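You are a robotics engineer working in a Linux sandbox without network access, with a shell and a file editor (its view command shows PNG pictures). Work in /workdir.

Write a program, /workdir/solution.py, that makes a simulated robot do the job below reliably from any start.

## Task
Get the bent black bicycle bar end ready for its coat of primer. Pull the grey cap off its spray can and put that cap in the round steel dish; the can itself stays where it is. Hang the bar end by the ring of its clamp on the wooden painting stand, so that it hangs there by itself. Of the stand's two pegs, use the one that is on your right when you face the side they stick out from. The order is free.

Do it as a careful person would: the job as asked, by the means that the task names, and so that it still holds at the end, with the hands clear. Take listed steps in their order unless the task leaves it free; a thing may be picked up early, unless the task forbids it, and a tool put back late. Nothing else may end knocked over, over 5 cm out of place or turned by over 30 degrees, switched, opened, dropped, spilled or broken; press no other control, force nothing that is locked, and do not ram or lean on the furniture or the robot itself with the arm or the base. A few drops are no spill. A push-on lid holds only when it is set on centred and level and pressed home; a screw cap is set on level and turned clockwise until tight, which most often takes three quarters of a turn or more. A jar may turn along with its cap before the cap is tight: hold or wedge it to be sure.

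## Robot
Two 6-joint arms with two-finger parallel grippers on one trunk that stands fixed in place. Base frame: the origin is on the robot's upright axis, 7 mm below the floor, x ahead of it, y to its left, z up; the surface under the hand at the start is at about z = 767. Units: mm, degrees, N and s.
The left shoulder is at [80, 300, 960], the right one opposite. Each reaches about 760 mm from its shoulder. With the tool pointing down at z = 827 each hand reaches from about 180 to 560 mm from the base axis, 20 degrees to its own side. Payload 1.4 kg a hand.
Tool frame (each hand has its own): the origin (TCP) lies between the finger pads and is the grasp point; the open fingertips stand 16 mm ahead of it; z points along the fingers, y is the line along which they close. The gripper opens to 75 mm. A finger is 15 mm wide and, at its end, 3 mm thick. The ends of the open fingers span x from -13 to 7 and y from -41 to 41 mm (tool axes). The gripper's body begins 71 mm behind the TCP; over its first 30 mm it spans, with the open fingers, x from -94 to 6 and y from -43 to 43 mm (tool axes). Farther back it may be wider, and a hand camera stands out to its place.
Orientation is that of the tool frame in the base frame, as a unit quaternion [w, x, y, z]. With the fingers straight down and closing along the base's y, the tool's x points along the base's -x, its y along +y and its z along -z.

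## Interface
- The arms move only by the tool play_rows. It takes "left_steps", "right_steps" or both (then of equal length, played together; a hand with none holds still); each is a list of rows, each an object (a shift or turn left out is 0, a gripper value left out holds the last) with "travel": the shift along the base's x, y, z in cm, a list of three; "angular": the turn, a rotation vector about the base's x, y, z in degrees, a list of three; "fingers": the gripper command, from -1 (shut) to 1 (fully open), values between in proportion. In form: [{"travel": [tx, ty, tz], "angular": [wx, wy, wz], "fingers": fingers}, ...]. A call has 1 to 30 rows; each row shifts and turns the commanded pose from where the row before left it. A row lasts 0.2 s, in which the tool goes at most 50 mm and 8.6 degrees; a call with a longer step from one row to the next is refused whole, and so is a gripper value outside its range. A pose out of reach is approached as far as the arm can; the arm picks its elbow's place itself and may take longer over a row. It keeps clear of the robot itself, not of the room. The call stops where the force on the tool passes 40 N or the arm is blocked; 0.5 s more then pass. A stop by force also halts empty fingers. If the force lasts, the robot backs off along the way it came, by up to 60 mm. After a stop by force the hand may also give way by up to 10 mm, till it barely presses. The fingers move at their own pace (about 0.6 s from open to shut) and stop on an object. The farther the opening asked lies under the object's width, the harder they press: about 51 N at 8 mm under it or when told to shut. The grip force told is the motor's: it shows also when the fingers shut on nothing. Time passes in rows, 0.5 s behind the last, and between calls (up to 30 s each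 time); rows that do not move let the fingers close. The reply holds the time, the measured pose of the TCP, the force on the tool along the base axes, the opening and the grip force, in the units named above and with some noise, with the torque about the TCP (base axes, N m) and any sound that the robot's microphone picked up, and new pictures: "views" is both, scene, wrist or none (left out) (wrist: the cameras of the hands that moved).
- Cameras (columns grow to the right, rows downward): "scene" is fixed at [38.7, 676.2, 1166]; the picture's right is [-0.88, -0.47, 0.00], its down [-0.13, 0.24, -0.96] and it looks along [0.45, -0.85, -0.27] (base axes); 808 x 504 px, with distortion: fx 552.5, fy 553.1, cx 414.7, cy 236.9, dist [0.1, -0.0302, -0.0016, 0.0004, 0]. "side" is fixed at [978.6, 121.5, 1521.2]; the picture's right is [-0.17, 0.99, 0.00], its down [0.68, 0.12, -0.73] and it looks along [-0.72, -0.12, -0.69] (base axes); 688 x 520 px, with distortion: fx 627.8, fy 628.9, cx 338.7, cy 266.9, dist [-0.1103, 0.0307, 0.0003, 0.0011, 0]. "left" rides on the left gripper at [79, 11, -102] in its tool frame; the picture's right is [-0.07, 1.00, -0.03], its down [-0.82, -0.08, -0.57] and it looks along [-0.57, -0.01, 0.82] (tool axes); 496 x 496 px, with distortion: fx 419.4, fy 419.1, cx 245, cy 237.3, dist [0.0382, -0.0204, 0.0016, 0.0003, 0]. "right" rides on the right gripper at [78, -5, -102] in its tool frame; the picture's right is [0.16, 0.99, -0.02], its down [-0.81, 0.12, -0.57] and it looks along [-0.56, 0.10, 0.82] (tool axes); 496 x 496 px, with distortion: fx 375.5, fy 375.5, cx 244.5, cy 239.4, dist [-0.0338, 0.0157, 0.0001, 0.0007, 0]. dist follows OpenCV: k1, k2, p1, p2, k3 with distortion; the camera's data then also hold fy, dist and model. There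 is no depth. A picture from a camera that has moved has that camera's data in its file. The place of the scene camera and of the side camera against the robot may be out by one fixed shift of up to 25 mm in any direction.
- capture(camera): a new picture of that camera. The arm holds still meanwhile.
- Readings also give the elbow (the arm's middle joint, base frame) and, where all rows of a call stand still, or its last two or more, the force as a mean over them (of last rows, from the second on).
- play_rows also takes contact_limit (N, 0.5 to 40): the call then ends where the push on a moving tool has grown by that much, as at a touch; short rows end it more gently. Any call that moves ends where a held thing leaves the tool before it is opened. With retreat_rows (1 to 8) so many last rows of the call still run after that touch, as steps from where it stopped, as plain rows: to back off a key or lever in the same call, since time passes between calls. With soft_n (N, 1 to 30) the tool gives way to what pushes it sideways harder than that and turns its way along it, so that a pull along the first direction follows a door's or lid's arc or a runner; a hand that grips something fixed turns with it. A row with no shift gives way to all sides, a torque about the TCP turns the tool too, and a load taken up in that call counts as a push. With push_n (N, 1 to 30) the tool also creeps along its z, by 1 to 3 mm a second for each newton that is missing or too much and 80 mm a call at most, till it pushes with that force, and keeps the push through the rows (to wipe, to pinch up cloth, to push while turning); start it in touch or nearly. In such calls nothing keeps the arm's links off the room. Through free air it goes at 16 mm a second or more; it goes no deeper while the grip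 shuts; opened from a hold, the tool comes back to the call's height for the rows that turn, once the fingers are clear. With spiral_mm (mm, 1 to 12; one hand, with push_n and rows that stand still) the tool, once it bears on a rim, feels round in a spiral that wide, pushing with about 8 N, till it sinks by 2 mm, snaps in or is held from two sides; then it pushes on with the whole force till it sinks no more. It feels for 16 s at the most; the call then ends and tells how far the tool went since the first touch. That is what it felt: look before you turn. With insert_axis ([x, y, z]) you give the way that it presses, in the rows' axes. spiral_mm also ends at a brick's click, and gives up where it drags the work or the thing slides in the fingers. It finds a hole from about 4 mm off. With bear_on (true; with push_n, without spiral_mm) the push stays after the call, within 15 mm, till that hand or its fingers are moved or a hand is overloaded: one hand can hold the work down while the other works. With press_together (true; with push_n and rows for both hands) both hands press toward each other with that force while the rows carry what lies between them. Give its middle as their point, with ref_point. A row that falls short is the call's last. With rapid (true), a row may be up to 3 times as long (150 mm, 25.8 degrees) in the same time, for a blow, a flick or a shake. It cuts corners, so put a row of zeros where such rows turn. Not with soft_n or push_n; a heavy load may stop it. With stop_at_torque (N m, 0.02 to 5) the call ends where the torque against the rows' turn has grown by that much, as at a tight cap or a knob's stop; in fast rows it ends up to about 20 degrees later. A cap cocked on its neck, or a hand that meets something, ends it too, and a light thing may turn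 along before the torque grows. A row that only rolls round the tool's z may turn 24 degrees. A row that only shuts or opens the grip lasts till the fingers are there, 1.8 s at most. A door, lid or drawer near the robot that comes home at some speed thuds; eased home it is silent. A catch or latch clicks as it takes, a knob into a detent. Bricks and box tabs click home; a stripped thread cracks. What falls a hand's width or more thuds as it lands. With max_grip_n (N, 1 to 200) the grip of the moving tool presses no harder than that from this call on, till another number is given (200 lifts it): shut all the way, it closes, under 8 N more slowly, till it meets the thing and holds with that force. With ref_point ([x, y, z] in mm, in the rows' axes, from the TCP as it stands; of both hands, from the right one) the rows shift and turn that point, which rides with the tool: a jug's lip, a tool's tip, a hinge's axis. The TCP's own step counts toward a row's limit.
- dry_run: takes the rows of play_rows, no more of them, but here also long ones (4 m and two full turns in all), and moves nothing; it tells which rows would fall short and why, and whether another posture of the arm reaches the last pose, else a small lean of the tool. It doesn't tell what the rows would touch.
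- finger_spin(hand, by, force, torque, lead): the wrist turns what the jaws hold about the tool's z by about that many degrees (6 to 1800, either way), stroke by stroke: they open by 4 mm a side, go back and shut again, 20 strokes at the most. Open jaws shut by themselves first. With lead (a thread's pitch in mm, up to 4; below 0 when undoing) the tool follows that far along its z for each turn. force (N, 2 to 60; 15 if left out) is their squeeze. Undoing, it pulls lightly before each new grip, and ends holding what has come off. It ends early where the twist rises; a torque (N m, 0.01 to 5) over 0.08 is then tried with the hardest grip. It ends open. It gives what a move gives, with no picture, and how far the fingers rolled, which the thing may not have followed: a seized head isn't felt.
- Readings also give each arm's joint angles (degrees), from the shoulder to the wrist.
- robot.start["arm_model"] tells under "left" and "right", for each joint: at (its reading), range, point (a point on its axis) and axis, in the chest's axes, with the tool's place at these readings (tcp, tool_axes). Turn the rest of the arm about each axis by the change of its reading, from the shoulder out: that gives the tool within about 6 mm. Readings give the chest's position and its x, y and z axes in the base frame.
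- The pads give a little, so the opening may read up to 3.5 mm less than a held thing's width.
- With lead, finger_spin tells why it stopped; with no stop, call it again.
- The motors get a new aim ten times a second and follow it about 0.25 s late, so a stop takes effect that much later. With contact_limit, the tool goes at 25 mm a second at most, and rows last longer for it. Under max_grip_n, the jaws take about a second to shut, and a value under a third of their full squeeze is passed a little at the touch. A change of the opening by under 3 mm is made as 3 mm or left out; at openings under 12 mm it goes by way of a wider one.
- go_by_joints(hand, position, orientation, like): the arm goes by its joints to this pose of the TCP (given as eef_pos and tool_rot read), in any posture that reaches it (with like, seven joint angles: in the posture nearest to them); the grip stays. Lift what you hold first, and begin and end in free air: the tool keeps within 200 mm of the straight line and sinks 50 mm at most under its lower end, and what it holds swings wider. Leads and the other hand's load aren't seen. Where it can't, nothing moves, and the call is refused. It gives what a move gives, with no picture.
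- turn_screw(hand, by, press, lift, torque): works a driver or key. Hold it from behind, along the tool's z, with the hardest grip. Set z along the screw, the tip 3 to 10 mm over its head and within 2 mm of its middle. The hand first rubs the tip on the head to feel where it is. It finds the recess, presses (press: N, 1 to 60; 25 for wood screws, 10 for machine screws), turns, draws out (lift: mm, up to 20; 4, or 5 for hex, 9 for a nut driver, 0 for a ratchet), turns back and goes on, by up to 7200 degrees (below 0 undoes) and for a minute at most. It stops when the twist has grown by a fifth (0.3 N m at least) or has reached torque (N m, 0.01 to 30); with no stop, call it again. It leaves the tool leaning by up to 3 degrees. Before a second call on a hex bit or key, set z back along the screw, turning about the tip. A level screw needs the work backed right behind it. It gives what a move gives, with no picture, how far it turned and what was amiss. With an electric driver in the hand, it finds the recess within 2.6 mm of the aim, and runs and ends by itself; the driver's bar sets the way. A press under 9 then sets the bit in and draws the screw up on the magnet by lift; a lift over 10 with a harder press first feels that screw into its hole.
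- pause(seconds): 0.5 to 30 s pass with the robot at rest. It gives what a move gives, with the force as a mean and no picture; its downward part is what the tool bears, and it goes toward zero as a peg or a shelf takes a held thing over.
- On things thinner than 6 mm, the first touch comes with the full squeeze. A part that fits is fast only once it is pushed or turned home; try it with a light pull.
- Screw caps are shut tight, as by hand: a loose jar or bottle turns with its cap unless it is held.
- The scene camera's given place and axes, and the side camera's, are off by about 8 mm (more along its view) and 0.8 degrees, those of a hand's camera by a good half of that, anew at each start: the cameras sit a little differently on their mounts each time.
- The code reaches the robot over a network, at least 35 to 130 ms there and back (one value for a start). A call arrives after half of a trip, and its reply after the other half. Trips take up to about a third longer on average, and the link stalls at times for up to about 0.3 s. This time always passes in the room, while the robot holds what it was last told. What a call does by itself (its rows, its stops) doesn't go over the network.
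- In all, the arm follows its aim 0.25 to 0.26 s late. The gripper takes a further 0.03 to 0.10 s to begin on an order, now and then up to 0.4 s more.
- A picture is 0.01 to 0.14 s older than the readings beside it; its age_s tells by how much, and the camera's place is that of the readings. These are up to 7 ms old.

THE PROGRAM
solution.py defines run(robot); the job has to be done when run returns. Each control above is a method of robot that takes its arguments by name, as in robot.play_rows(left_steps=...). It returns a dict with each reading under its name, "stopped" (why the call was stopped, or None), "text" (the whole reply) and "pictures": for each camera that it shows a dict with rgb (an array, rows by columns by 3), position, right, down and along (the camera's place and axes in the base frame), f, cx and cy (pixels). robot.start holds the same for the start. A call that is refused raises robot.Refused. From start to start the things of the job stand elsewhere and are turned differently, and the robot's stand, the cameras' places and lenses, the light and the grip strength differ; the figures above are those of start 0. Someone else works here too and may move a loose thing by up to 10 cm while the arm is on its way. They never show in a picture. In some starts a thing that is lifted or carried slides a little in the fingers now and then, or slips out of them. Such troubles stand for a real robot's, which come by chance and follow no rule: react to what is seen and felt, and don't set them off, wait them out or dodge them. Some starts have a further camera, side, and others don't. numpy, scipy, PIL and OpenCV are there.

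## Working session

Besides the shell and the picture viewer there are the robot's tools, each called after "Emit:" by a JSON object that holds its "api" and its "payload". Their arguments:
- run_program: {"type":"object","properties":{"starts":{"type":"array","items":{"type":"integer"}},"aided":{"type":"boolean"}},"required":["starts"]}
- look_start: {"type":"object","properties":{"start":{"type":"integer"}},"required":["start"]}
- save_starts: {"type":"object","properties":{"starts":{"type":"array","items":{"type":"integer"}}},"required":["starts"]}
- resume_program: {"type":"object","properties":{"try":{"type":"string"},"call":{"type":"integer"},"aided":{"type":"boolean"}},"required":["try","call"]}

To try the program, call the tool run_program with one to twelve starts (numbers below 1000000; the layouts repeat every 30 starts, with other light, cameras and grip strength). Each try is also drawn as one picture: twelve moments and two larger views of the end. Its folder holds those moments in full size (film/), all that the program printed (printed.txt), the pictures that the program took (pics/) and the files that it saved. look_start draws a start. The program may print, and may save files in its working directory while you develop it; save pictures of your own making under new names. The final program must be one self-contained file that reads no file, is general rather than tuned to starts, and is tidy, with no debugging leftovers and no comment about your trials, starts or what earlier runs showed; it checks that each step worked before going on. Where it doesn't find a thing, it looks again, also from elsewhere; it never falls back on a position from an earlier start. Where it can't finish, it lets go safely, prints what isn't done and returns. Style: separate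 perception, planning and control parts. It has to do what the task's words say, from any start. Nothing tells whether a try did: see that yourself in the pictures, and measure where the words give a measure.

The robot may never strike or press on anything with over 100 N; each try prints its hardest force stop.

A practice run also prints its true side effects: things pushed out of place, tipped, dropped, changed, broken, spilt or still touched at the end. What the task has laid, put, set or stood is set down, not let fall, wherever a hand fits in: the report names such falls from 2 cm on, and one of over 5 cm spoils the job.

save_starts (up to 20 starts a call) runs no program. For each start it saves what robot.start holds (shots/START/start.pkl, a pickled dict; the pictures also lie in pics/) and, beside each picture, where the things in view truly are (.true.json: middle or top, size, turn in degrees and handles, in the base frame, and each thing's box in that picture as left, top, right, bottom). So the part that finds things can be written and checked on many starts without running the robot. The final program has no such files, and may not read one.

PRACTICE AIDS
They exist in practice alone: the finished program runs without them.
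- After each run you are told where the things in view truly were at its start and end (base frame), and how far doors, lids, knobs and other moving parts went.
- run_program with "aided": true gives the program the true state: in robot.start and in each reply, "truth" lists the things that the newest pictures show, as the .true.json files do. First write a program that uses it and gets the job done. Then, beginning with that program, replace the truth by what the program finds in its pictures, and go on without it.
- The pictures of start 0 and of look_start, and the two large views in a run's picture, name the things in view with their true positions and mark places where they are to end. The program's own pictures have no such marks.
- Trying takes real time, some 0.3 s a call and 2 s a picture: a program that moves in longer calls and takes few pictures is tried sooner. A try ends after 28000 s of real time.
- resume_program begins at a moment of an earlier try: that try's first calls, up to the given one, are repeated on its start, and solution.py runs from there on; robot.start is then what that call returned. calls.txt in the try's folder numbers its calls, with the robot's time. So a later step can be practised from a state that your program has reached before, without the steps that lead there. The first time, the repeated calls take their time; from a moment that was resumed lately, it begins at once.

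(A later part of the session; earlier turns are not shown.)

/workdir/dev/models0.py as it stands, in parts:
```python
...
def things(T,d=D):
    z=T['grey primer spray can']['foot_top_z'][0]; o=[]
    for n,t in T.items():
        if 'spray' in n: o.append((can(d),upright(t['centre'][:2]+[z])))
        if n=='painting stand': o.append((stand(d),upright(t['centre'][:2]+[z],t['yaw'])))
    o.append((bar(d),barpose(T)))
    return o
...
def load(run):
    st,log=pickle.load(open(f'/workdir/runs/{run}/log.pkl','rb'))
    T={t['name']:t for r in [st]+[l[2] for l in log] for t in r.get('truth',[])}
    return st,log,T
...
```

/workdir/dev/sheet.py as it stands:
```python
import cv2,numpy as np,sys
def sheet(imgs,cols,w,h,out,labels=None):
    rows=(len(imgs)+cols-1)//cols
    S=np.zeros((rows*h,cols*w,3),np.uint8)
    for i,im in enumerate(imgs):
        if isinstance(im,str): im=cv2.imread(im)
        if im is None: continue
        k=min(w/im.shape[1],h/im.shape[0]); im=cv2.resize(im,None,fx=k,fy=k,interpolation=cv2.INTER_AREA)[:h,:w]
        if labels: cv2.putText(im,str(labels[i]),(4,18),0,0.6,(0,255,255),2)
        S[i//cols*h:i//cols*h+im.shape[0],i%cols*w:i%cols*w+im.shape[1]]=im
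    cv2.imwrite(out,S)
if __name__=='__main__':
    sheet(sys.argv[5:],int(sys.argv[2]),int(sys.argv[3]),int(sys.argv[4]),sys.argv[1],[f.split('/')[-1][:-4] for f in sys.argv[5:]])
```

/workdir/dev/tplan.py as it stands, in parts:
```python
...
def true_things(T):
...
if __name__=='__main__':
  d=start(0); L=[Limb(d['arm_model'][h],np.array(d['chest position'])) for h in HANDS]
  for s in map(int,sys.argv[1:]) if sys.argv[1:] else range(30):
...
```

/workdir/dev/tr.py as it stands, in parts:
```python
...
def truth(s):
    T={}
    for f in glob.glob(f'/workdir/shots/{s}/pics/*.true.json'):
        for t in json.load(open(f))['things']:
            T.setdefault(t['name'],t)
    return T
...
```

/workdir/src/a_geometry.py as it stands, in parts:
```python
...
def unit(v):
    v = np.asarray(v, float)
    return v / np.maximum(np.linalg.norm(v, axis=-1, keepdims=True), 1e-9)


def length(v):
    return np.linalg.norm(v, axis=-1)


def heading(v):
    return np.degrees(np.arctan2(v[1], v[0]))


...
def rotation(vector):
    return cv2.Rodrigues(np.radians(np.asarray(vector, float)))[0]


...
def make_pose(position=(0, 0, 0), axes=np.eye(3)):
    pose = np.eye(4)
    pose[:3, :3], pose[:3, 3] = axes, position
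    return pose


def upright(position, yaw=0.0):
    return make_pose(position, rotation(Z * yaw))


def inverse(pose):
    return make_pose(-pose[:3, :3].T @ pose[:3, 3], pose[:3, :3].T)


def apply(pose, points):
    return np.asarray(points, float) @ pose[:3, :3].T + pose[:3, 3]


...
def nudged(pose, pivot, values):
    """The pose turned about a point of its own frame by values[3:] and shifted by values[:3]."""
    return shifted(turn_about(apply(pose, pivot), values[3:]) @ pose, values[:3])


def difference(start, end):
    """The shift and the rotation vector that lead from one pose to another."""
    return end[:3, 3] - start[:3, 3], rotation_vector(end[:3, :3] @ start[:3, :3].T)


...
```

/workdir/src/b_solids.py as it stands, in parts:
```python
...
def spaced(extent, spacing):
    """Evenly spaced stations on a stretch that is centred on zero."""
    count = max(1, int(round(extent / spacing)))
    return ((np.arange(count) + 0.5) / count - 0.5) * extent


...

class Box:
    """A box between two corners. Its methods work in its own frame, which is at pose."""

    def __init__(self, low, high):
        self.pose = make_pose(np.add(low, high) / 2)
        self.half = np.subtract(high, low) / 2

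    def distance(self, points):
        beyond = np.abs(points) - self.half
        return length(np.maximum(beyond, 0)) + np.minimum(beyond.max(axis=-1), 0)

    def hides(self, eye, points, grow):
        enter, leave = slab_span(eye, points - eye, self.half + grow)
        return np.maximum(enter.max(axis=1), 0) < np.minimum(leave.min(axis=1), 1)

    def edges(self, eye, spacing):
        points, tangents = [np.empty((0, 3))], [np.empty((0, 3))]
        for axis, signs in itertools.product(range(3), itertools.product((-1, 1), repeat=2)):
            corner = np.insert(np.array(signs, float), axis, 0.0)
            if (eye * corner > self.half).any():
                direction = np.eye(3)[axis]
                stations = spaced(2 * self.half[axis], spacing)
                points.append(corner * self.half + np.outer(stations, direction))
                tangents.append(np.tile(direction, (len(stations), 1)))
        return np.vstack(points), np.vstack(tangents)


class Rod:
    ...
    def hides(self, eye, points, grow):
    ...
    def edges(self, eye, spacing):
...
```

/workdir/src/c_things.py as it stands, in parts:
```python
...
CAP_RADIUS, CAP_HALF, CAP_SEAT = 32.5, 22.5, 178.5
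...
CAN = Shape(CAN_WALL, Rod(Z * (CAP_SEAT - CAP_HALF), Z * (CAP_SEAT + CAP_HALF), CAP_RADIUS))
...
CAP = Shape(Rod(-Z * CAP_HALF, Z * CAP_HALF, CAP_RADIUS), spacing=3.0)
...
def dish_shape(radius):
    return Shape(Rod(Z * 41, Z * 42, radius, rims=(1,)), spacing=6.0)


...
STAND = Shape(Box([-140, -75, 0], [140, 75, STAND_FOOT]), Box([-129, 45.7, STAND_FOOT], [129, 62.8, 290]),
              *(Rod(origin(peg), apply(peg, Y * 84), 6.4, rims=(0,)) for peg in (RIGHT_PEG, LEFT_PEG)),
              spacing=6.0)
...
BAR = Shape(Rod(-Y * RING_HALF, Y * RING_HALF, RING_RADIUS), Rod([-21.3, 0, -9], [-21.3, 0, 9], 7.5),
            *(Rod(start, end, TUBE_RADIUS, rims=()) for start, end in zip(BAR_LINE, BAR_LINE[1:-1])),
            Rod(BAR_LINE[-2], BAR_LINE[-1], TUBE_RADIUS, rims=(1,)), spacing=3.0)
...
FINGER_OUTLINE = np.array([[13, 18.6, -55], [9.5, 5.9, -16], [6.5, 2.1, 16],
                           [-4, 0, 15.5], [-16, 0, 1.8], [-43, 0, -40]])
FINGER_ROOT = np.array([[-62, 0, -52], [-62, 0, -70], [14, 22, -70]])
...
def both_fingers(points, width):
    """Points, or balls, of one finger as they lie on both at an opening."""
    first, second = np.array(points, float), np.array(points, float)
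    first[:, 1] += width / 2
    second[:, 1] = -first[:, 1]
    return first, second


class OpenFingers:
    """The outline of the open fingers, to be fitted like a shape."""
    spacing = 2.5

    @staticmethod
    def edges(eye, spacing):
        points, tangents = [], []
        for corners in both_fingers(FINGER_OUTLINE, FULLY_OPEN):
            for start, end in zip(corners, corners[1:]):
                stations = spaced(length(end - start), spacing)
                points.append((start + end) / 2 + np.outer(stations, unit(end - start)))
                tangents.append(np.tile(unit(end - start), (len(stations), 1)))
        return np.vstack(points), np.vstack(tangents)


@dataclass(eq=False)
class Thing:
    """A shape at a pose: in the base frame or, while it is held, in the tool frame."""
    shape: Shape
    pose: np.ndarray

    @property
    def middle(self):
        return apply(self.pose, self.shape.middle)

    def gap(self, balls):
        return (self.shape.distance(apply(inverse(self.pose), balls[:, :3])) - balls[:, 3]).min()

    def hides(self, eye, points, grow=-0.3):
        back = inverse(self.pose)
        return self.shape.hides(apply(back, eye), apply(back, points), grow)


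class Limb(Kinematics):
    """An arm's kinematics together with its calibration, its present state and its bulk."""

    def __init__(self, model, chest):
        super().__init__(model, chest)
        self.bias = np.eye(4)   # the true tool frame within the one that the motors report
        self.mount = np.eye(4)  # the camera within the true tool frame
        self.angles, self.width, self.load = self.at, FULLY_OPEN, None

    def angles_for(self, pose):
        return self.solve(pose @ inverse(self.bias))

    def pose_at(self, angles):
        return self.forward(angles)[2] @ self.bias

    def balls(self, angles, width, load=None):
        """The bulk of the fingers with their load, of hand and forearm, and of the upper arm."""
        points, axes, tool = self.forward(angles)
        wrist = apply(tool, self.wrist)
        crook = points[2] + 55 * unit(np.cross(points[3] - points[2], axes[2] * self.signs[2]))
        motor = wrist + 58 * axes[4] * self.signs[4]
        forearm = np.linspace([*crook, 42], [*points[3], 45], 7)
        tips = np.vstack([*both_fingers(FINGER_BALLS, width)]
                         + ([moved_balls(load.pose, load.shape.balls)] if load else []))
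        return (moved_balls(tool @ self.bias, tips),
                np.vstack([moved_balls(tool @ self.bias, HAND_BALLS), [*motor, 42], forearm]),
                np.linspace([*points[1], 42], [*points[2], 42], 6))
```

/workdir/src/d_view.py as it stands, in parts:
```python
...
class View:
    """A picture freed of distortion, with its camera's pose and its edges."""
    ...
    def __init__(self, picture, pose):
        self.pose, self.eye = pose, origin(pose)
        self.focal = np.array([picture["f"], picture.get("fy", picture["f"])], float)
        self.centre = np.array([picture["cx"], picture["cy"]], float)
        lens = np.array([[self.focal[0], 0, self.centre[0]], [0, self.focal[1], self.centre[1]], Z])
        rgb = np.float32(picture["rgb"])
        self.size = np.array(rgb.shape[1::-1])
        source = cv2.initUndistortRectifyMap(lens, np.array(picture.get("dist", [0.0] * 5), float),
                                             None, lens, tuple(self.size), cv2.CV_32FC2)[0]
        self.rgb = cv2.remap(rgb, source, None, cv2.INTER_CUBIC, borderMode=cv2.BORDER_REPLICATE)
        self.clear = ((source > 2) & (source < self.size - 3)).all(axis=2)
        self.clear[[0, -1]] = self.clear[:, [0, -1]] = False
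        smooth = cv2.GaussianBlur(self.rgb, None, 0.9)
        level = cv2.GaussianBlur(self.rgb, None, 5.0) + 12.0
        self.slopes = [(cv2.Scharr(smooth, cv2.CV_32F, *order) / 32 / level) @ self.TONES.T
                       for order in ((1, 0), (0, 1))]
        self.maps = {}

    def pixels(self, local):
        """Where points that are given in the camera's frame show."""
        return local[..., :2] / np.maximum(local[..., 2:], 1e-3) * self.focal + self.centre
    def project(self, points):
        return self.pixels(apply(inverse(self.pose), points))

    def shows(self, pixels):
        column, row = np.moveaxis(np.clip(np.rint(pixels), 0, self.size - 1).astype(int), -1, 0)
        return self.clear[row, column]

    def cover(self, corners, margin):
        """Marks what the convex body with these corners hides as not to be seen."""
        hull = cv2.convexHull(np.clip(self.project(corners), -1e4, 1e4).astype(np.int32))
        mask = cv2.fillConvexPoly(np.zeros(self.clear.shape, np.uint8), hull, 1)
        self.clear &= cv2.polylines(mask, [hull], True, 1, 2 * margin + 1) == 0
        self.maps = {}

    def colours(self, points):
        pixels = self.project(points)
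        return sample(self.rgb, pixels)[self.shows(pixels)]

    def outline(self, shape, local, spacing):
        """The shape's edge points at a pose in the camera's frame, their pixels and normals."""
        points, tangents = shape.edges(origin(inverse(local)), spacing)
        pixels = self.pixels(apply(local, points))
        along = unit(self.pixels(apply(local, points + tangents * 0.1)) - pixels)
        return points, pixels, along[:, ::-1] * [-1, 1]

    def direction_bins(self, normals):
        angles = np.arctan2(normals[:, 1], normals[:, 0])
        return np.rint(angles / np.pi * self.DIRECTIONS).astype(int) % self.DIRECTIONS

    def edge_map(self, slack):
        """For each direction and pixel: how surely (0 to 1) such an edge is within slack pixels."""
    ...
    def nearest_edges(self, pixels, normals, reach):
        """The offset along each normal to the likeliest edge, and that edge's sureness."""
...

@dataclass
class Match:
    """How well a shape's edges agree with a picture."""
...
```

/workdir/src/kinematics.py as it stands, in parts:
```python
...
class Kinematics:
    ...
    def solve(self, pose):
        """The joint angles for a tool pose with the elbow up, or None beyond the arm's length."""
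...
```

View /workdir/dev/s1.jpg

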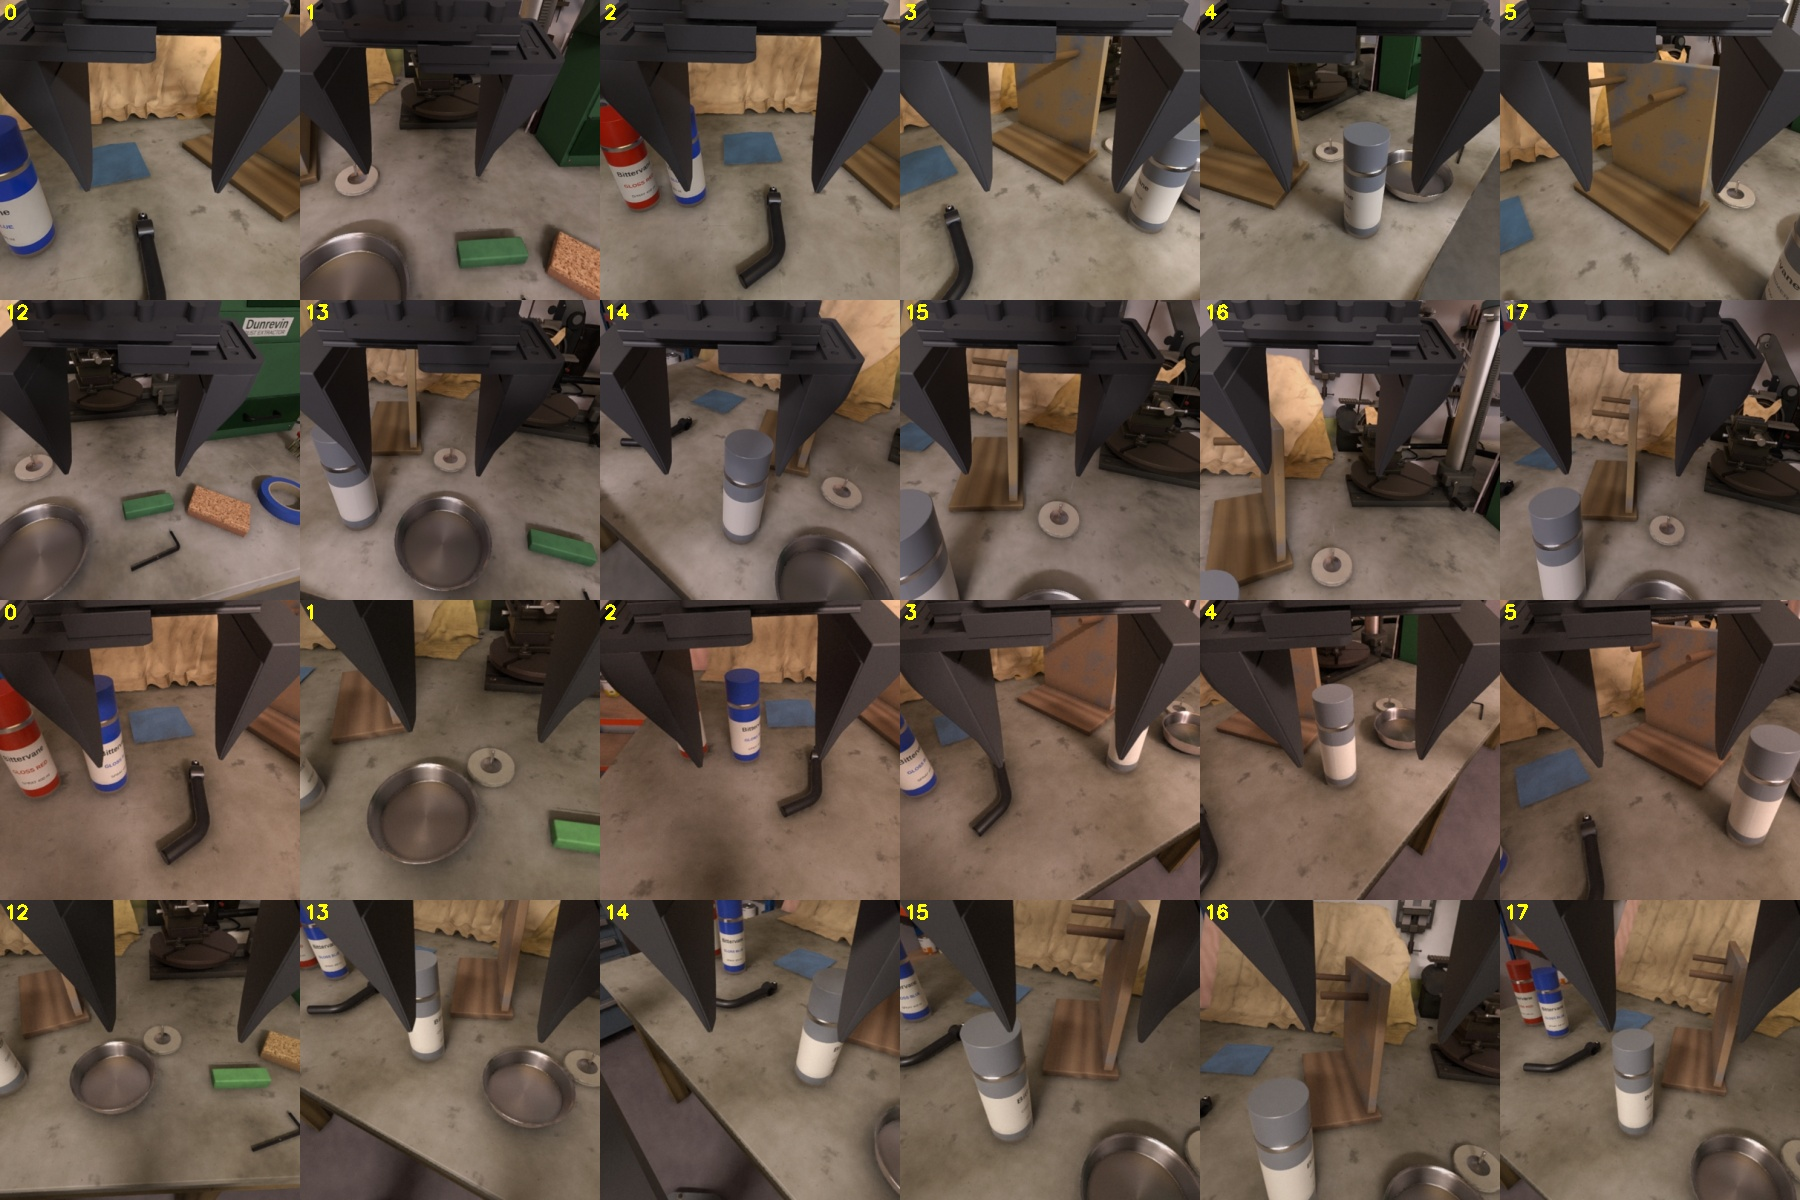

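```bash
cd /workdir/src && python3 - <<'EOF'
s=open('d_view.py').read()
s=s.replace('''        self.maps = {}

    def pixels(''','''        self.maps = {}
        self.screens, self.balls = [], np.empty((0, 4))  # what may stand in the way

    def pixels(''',1)
old=s[s.index('    def shows('):s.index('    def cover(')]
s=s.replace(old,'''    def cells(self, pixels):
        """The rows and the columns of the nearest pixels."""
        column, row = np.moveaxis(np.clip(pixels + 0.5, 0, self.size - 1).astype(int), -1, 0)
        return row, column

    def shows(self, pixels):
        return self.clear[self.cells(pixels)]

''')
old=s[s.index('    def colours('):s.index('    def direction_bins')]
s=s.replace(old,'''    def outline(self, shape, pose, coarseness=1):
        """The shape's edge points in its own frame, their pixels and their normals in the picture."""
        points, tangents = shape.edges(apply(inverse(pose), self.eye), shape.spacing * coarseness)
        pixels = self.project(apply(pose, points))
        along = unit(self.project(apply(pose, points + tangents * 0.1)) - pixels)
        return points, pixels, along[:, ::-1] * [-1, 1]

    def sees(self, shape, points):
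        """Which points of a shape, given in the base frame, are in the picture and not screened."""
        hidden = [screen.hides(self.eye, points, 1.5) for screen in self.screens if screen.shape is not shape]
        return self.shows(self.project(points)) & ~np.any(hidden + [balls_hide(self.balls, self.eye, points)], axis=0)

''')
s=s[:s.index('@dataclass\nclass Match')]+'''@dataclass(eq=False)
class Match:
    """A shape at a pose, and how well its edges agree with a picture."""
    view: View
    shape: Shape
    pose: np.ndarray
    support: float = 0.0  # 0 to 1: how surely its edges in view are met by edges in the picture
    seen: float = 0.0     # the share of its edges that is in view

    def __post_init__(self):
        points, pixels, normals = self.view.outline(self.shape, self.pose)
        seen = self.view.sees(self.shape, apply(self.pose, points))
        if seen.sum() >= 12:
            offsets, sureness = self.view.nearest_edges(pixels[seen], normals[seen], 3)
            self.support, self.seen = np.mean(sureness * np.exp(-(offsets / 2.5) ** 2)), seen.mean()

    @property
    def merit(self):
        return (self.support - 0.25) * np.sqrt(self.seen)

    @property
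    def middle(self):
        return apply(self.pose, self.shape.middle)


def fit_edges(sightings, count, reaches, first_poses):
    """Finds the unknowns, each of unit spread about zero, that lay shapes onto pictures' edges.

    sightings(unknowns) lists (view, shape, matrix from the shape's frame to the base frame).
    The edges are sought within the reaches (pixels) in turn, at first around first_poses.
    """
    unknowns, poses = np.zeros(count), first_poses
    for reach in reaches:
        targets, found = [], []
        for (view, shape, _), pose in zip(sightings(unknowns), poses):
            points, pixels, normals = view.outline(shape, pose)
            offsets, sureness = view.nearest_edges(pixels, normals, reach)
            keep = (sureness > 0.1) & view.sees(shape, apply(pose, points))
            targets.append((points[keep], normals[keep], ((pixels * normals).sum(axis=1) + offsets)[keep]))
            found.append([offsets[keep], sureness[keep]])
        gaps, sureness = np.hstack(found)

        def misfits(values):
            return np.concatenate([(view.project(apply(pose, points)) * normals).sum(axis=1) - levels
                                   for (view, _, pose), (points, normals, levels)
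                                   in zip(sightings(values), targets)] + [values])

        current = misfits(unknowns)
        slopes = np.array([misfits(unknowns + nudge) - current for nudge in np.eye(count) * 1e-3]).T / 1e-3
        step, weights = np.zeros(count), np.ones(len(current))
        for width in np.array([1.0, 1.0, 0.6, 0.4, 0.3, 0.3]) * reach:
            weights[:len(gaps)] = 0.4 * sureness / (1 + (gaps / width) ** 2) ** 2
            weighted = slopes.T * weights
            step = -np.linalg.solve(weighted @ slopes, weighted @ current)
            gaps = (current + slopes @ step)[:len(gaps)]
        unknowns = unknowns + step
        poses = [pose for _, _, pose in sightings(unknowns)]
    return unknowns


def edge_scores(view, shape, pose, shifts, slack):
    """How well the shape's outline meets the picture's edges after each of the shifts."""
    points, _, normals = view.outline(shape, pose, 2)
    cells = view.cells(view.project(apply(pose, points) + shifts[:, None]))
    sureness = view.edge_map(slack)[(view.direction_bins(normals), *cells)]
    return ((sureness - 0.35) * view.clear[cells]).mean(axis=1)


def grid(half, step, dimensions=2):
    """Shifts that fill a level square, or a cube."""
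    stations = spaced(2 * half, step)
    return np.array(list(itertools.product(stations, stations, stations if dimensions == 3 else [0.0])))


def refine(view, thing, spread, first_pose, frame=np.eye(4)):
    """Fits a thing whose pose within a frame is known to a spread (three shifts, three turns)."""
    def sightings(unknowns):
        return [(view, thing.shape, frame @ nudged(thing.pose, thing.shape.middle, unknowns * spread))]

    return Match(*sightings(fit_edges(sightings, 6, (9, 6, 4, 3), [first_pose]))[0])


def track(view, thing, spread, frame=np.eye(4)):
    """As refine, but first slides the outline over the picture to where it lies best."""
    pose, middle = frame @ thing.pose, apply(frame, thing.middle)
    steps = frame[:3, :3] * spread[:3]
    telling = np.linalg.svd((view.project(middle + steps.T) - view.project(middle)).T)[2]
    offsets = grid(2.5, 0.15)
    shifts = offsets @ telling @ steps.T
    scores = edge_scores(view, thing.shape, pose, shifts, 3) - 0.003 * length(offsets) ** 2
    return refine(view, thing, spread, shifted(pose, shifts[scores.argmax()]), frame)
'''
open('d_view.py','w').write(s)
s=open('b_solids.py').read()
s=s.replace('class Box:','''def balls_hide(balls, eye, points):
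    """Which of the points lie behind one of the balls, seen from the eye."""
    along = unit(points - eye) @ (balls[:, :3] - eye).T
    pierced = length(balls[:, :3] - eye) ** 2 - along ** 2 < balls[:, 3] ** 2
    return (pierced & (along > 0) & (along < length(points - eye)[:, None])).any(axis=1)


class Box:''',1)
open('b_solids.py','w').write(s)
s=open('c_things.py').read()
s=s.replace("    spacing = 2.5\n","    spacing, middle = 2.5, np.zeros(3)\n")
s=s.replace('''    def balls(self, angles''','''    @property
    def pose(self):
        return self.pose_at(self.angles)

    def balls(self, angles''')
open('c_things.py','w').write(s)
EOF
cat > e_scene.py <<'EOF'
from d_view import *

# ======================================================================================
# Perception: finding the things and keeping track of them with the hands' cameras.
# ======================================================================================

NOMINAL_TABLE = 762.0
CAN_NAMES = ("grey can", "blue can", "red can")

# How far a pose may be out: three shifts and three turns.
UNCALIBRATED = np.array([20, 20, 15, 2.5, 2.5, 10])
ON_TABLE = np.array([7, 7, 2.5, 0.8, 0.8, 4])
IN_HAND = np.array([4, 2, 4, 2, 5, 2])
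CAMERA_PLAY = np.array([2, 2, 2, 0.5, 0.5, 0.5])


def camera_pose(picture):
    axes = np.column_stack([picture["right"], picture["down"], picture["along"]])
    return make_pose(picture["position"], Rotation.from_matrix(axes).as_matrix())


def calibrate_mount(pictures, mount):
    """The camera's true place on the hand, from where the open fingers show in its pictures."""
    views = [View(picture, mount) for picture in pictures]
    shifts = grid(12.75, 1.5, dimensions=3)
    scores = sum(edge_scores(view, OpenFingers, np.eye(4), shifts, 3) for view in views)

    def sightings(unknowns):
        pose = nudged(np.eye(4), OpenFingers.middle, unknowns * [4, 4, 4, 0.2, 0.2, 0.2])
        return [(view, OpenFingers, pose) for view in views]

    unknowns = fit_edges(sightings, 6, (8, 5, 3, 2), [make_pose(shifts[scores.argmax()])] * len(views))
    return inverse(sightings(unknowns)[0][2]) @ mount


class HandView(View):
    """A hand camera's picture, without the parts that the hand itself takes up."""

    def __init__(self, picture, limb, tool, width):
        super().__init__(picture, tool @ limb.mount)
        self.limb, self.tool = limb, tool
        for corners in (*both_fingers(np.vstack([FINGER_OUTLINE, FINGER_ROOT]), width),
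                        list(itertools.product((-90, 8), (-95, 95), (-63, -85))),
                        list(itertools.product((0, 8), (-95, 95), (-63, -110)))):
            self.cover(apply(tool, corners), 4)

    def table_colours(self):
        cells = self.cells(self.project(grid(160, 8) * [1, 2.5, 1] + [500, 0, NOMINAL_TABLE]))
        return self.rgb[cells][self.clear[cells]]

    @cached_property
    def tones(self):
        """Each pixel's brightness and warmth (red against blue), both relative to the table's."""
        relative = (np.maximum(cv2.GaussianBlur(self.rgb, None, 1.5), 0) + 3) / (self.limb.table_colour + 3)
        return relative.mean(axis=2), np.log(relative[..., 0] / relative[..., 2])

    def moved(self, tool):
        """The matrix that brings things to where they seem to be if the tool is truly at this pose."""
        return self.tool @ inverse(tool)


def ramp(values, low, high):
    return np.clip((values - low) / (high - low), 0, 1)


@dataclass
class Kind:
    """What a search needs to know of a thing."""
    shape: Shape
    attitudes: list      # the ways in which it can rest at the origin of a level top
    patches: np.ndarray  # points at which it shows its paint
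    paint: callable      # (brightness, warmth) -> 0 to 1
    support: float       # the least support and
    seen: float          # the least share in view at which it counts as found

    def painted(self, view, paint, points):
        cells = view.cells(view.project(points))
        shown = view.clear[cells]
        return (paint[cells] * shown).sum(axis=-1) / np.maximum(shown.sum(axis=-1), 0.4 * len(self.patches))

    def accepts(self, match):
        paint = self.painted(match.view, self.paint(*match.view.tones), apply(match.pose, self.patches))
        return match.support > self.support and match.seen > self.seen and paint > 0.5


def turned_round(poses, step, span=360):
    return [upright((0, 0, 0), yaw) @ pose for pose in poses for yaw in range(0, span, step)]


def lying_bar(roll):
    axes = rotation(Y * 2) @ rotation(X * roll)
    return make_pose(Z * 16.5 - axes @ BAR.middle * [1, 1, 0], axes)


KINDS = {
    "can": Kind(CAN, [np.eye(4)], np.linspace(Z * 55, Z * 95, 6),
                lambda bright, warm: ramp(bright, 0.3, 0.6) * ramp(abs(warm), 0.6, 0.35), 0.48, 0.35),
    "dish": Kind(dish_shape(73), [np.eye(4)], grid(45, 30) + Z * 41,
                 lambda bright, warm: ramp(bright, 0.2, 0.4) * ramp(abs(warm), 0.6, 0.35), 0.5, 0.55),
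    "stand": Kind(STAND, turned_round([np.eye(4)], 6),
                  np.vstack([grid(150, 75) * [1, 0.5, 1] + Z * 15, grid(130, 87)[:, [0, 2, 1]] + [0, 54, 150]]),
                  lambda bright, warm: ramp(warm, 0.0, 0.3), 0.42, 0.3),
    "bar end": Kind(BAR, turned_round([lying_bar(0), lying_bar(180)], 9), BAR.balls[2:, :3],
                    lambda bright, warm: ramp(bright, 0.7, 0.4), 0.55, 0.45),
    "cap": Kind(CAP, [make_pose(Z * CAP_HALF)] + turned_round([make_pose(Z * CAP_RADIUS, rotation(X * 90))], 12, 180),
                grid(18, 18, dimensions=3),
                lambda bright, warm: ramp(bright, 0.15, 0.35) * ramp(abs(warm + 0.2), 0.55, 0.3), 0.45, 0.5),
}


def search(view, kind, centre, half, spread, count=4):
    """The matches of a kind of thing that rests within a level square, the best first."""
    paint = kind.paint(*view.tones)
    cell = max(30.0, 0.3 * np.ptp(kind.patches, axis=0).max())
    hits = []
    for spot in centre + grid(half, 2 * cell):
        pixel = view.project(spot + Z * kind.shape.middle[2])
        if np.abs(pixel / view.size - 0.5).max() > 0.9:
            continue
        shifts = grid(cell * 1.1, np.clip(length(spot - view.eye) / 70, cell / 8, cell / 4))
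        for pose in (shifted(attitude, spot) for attitude in kind.attitudes):
            painted = kind.painted(view, paint, apply(pose, kind.patches) + shifts[:, None])
            likely = painted > 0.6
            if likely.any():
                scores = edge_scores(view, kind.shape, pose, shifts[likely], 4) * painted[likely]
                hits.append((scores.max(), shifted(pose, shifts[likely][scores.argmax()])))
    hits.sort(key=lambda hit: -hit[0])
    matches = [refine(view, Thing(kind.shape, pose), spread, pose) for score, pose in hits[:count] if score > 0.05]
    return sorted(filter(kind.accepts, matches), key=lambda match: -match.merit)


def can_name(match):
    """Tells the cans apart by the colour of their cap and shoulder."""
    cells = match.view.cells(match.view.project(apply(match.pose, grid(18, 9, dimensions=3) + Z * 180)))
    shown = match.view.clear[cells]
    if shown.sum() < 8:
        return None
    warmth = np.median(match.view.tones[1][cells][shown])
    return "red can" if warmth > 0.45 else "blue can" if warmth < -0.7 else "grey can"


class Scene:
    """The table's height and the things on it by name, as last seen."""

    def __init__(self):
        self.table, self.things = NOMINAL_TABLE, {}

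    def find_all(self, view):
        """The named matches of all that shows in a picture from a hand that is not yet calibrated."""
        found = {}
        for name in ("can", "dish", "stand", "bar end"):
            for match in search(view, KINDS[name], np.array([480, 100, self.table]), 660, UNCALIBRATED, 7):
                if 80 < match.middle[0] < 950 and abs(match.pose[2, 3] - self.table) < 60:
                    found.setdefault(can_name(match) if name == "can" else name, match)
        return {name: match for name, match in found.items() if name}

    def calibrate(self, findings):
        """Places the things, the table and each hand's true frame so that all pictures agree."""
        groups = {}
        for name in dict.fromkeys(name for found in findings for name in found):
            matches = sorted((found[name] for found in findings if name in found), key=lambda match: -match.merit)
            groups[name] = max(([other for other in matches if agree(match, other)] for match in matches),
                               key=lambda group: sum(match.merit ** 2 for match in group))
        pairs = [(name, match) for name, group in groups.items() for match in group]
        views = list(dict.fromkeys(match.view for _, match in pairs))
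        limbs = list(dict.fromkeys(view.limb for view in views))
        slots = {key: slice(2 + 6 * k, 8 + 6 * k) for k, key in enumerate([*groups, *views, *limbs])}
        resting = {name: self.levelled(name, group[0]) for name, group in groups.items()}

        def bias(limb, unknowns):
            return nudged(np.eye(4), np.zeros(3), unknowns[slots[limb]] * [2, 2, 2, 1.2, 1.2, 3])

        def placed(name, unknowns):
            values = unknowns[slots[name]] * [30, 30, 0, 0, 0, 10]
            return shifted(nudged(resting[name], groups[name][0].shape.middle, values), Z * 10 * unknowns[0])

        def sightings(unknowns):
            sized = {"dish": np.diag([1 + 0.06 * unknowns[1]] * 3 + [1])}
            poses = {name: placed(name, unknowns) @ sized.get(name, np.eye(4)) for name in groups}
            moves = {view: view.moved(nudged(view.tool @ bias(view.limb, unknowns), np.zeros(3),
                                             unknowns[slots[view]] * CAMERA_PLAY)) for view in views}
            return [(match.view, match.shape, moves[match.view] @ poses[name]) for name, match in pairs]

        best = fit_edges(sightings, 2 + 6 * len(slots), (8, 5, 3, 3), [match.pose for _, match in pairs])
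        self.table += 10 * best[0]
        for limb in limbs:
            limb.bias = limb.bias @ bias(limb, best)
        for name, group in groups.items():
            shape = dish_shape(73 * (1 + 0.06 * best[1])) if name == "dish" else group[0].shape
            self.things[name] = Thing(shape, placed(name, best))

    def levelled(self, name, thing):
        """The thing's pose as it must be if it rests squarely on the table."""
        attitude = lying_bar(0 if thing.pose[2, 2] > 0 else 180) if name == "bar end" else np.eye(4)
        pose = upright(Z * self.table, heading(thing.pose[:, 0])) @ attitude
        return shifted(pose, (thing.middle - apply(pose, thing.shape.middle)) * [1, 1, 0])


def agree(match, other):
    """Whether two matches can be of the same thing."""
    return (length(match.middle - other.middle) < 70
            and length(difference(match.pose, other.pose)[1]) < 25)
EOF
cd ../dev && cat > tsurvey.py <<'EOF'
from tplan import *
from e_scene import *
from sheet import sheet
np.set_printoptions(suppress=True,precision=1,linewidth=190)
def toolpose(d,h): return make_pose(d[h+'_eef_pos'],Rotation.from_quat(np.roll(d[h+'_tool_rot'],-1)).as_matrix())
def draw(view,items,k=1,flip=True,gamma=.7):
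    im=cv2.resize((255*(np.clip(view.rgb[...,::-1],0,255)/255)**gamma).astype(np.uint8),None,fx=k,fy=k,interpolation=cv2.INTER_CUBIC)
    for m in items:
        pts,px,_=view.outline(m.shape,m.pose); ok=view.sees(m.shape,apply(m.pose,pts))
        for u,o in zip(px,ok):
            if abs(u).max()<2000: cv2.circle(im,tuple(np.round(((u+.5)*k-.5)*16).astype(int)),14,(0,255,0) if o else (0,0,255),-1,cv2.LINE_AA,4)
    return im[::-1,::-1].copy() if flip else im
if __name__=='__main__':
  ims=[]
  for run in sys.argv[1:]:
    st,log=pickle.load(open(f'/workdir/runs/004_start{run}/log.pkl','rb')); tt=true_things(truth(int(run))); t0=time.time(); sc=Scene(); F=[]; L=[]
    for h,idx in(('left',(2,3,4,7)),('right',(12,13,14,17))):
        l=Limb(st['arm_model'][h],np.array(st['chest position'])); L.append(l); pics=[log[i][2]['pictures'][h] for i in idx]
        l.mount=calibrate_mount(pics,inverse(toolpose(st,h))@camera_pose(st['pictures'][h]))
        vs=[HandView(p,l,toolpose(log[i][3],h),75) for p,i in zip(pics,idx)]
        l.table_colour=np.median(np.vstack([v.table_colours() for v in vs]),axis=0)
        for v in vs:
            f=sc.find_all(v); F.append(f); print('  ',h[0],' '.join('%s %.2f/%.2f'%(n[:4],m.support,m.seen) for n,m in f.items())); ims.append(draw(v,f.values()))
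    t1=time.time(); sc.calibrate(F); print(run,'%.1f %.1fs'%(t1-t0,time.time()-t1),'table %.1f'%(sc.table-tt.table),[np.r_[difference(np.eye(4),l.bias)] for l in L], sc.things['dish'].shape.solids[0].radius,tt.things['dish'].shape.solids[0].radius)
    print([(n[:4],np.r_[difference(tt.things[{'grey':'can'}.get(n.split()[0],n.split()[0])].pose,t.pose)][[0,1,5]]) for n,t in sc.things.items()])
  sheet(ims[:16],6,330,330,'s1.jpg')
EOF
python3 tsurvey.py 11 17 4 28
```

```text
   l red  0.74/0.59 bar  0.74/1.00
   l grey 0.77/0.57 stan 0.77/0.55 bar  0.83/0.76
   l grey 0.80/1.00 dish 0.73/1.00
   l grey 0.79/0.89 dish 0.51/1.00 stan 0.76/0.89
   r dish 0.69/0.58 stan 0.52/0.58
   r dish 0.73/1.00 stan 0.84/0.47
   r grey 0.77/0.96 dish 0.80/0.55 bar  0.62/0.48
   r grey 0.75/0.91 stan 0.76/1.00
11 48.6 0.4s table 1.0 [array([ 1.8,  2.1, -0.7, -0.3,  1.5,  4.1]), array([ 1.8, -1.8, -0.6,  1.8,  1.2,  0.1])] 76.18418969459326 77.0
[('red ', array([-3.5,  1.8, -0. ])), ('bar ', array([-2.1,  1.8, -0.1])), ('grey', array([-2.6, -0.4, -0.1])), ('stan', array([-1.2,  1.1,  0.2])), ('dish', array([-4.6,  1.9,  0.2]))]
   l blue 0.83/1.00 bar  0.72/0.81
   l stan 0.70/0.46 bar  0.78/0.72
   l grey 0.77/1.00 dish 0.72/0.60
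   l grey 0.78/0.93 dish 0.77/0.65 stan 0.71/0.99 bar  0.71/0.70
   r dish 0.73/1.00 stan 0.45/0.65
   r grey 0.81/0.60 dish 0.65/1.00 stan 0.71/0.59 bar  0.85/0.58
   r blue 0.82/0.61 grey 0.74/0.70 bar  0.71/0.83
   r grey 0.77/1.00 blue 0.77/0.89 red  0.64/1.00 dish 0.74/0.63 stan 0.70/0.93 bar  0.70/1.00
17 40.3 0.7s table 0.5 [array([ 1. ,  1.2, -0.8,  1.7,  0.7,  2.4]), array([ 1.3, -0.8,  0.1, -0.1,  1.5, -1.1])] 73.76381089570344 72.5
[('blue', array([1.1, 3. , 0. ])), ('bar ', array([1.3, 2.2, 0.6])), ('stan', array([0.3, 1.6, 0.2])), ('grey', array([ 0.3,  1.6, -0.1])), ('dish', array([0.6, 1.2, 0.1])), ('red ', array([ 2.7,  6.1, -0.3]))]
   l blue 0.82/1.00 stan 0.64/0.31 bar  0.73/0.99
   l stan 0.78/0.38 bar  0.82/0.85
   l grey 0.75/1.00 dish 0.77/0.60 stan 0.55/0.51
   l grey 0.72/0.95 dish 0.71/0.64 stan 0.68/0.92 bar  0.79/0.66
   r dish 0.76/1.00 stan 0.69/0.46
   r grey 0.79/0.82 dish 0.83/0.88 stan 0.72/0.63
   r blue 0.58/0.73 stan 0.70/0.32 bar  0.73/0.83
   r grey 0.74/1.00 blue 0.80/0.75 red  0.62/0.57 stan 0.70/1.00 bar  0.76/0.94
4 47.3 0.6s table -0.2 [array([ 0.1,  0.1, -0.5,  0.3,  0.4, -0.6]), array([ 0.5, -0. , -0.4, -0.1,  0.5,  0.9])] 76.5029278637402 76.0
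[('blue', array([ 2.8,  0.8, -0. ])), ('stan', array([ 2.1, -0.8,  0.2])), ('bar ', array([2.4, 0.2, 0.1])), ('grey', array([ 1.3, -1.7, -0. ])), ('dish', array([-1.6, -0.2,  0.5])), ('red ', array([-7. ,  5.3, -0. ]))]
   l blue 0.82/1.00 bar  0.73/0.99
   l bar  0.75/0.78
   l grey 0.77/0.96 dish 0.59/0.74 stan 0.55/0.57
   l grey 0.78/0.97 dish 0.57/0.65 stan 0.60/0.87
   r dish 0.74/0.77 stan 0.61/0.66
   r dish 0.81/0.65 stan 0.75/0.63 bar  0.62/0.67
   r grey 0.77/1.00 dish 0.61/1.00 stan 0.49/0.43 bar  0.68/0.68
   r grey 0.77/0.96 stan 0.73/1.00 bar  0.67/0.74
28 41.5 0.4s table -1.2 [array([ 0.2,  0.4, -0.5, -1.2,  0.2, -1.5]), array([-0.3, -0.8,  0. ,  1.3,  0.6,  1.4])] 73.9403500985607 73.5
[('blue', array([2.1, 0.6, 0. ])), ('bar ', array([ 1.6,  0.7, -0. ])), ('grey', array([ 1. , -0.3, -0.1])), ('dish', array([0.1, 0.3, 0.5])), ('stan', array([ 0.7, -1.3, -0.2]))]
```

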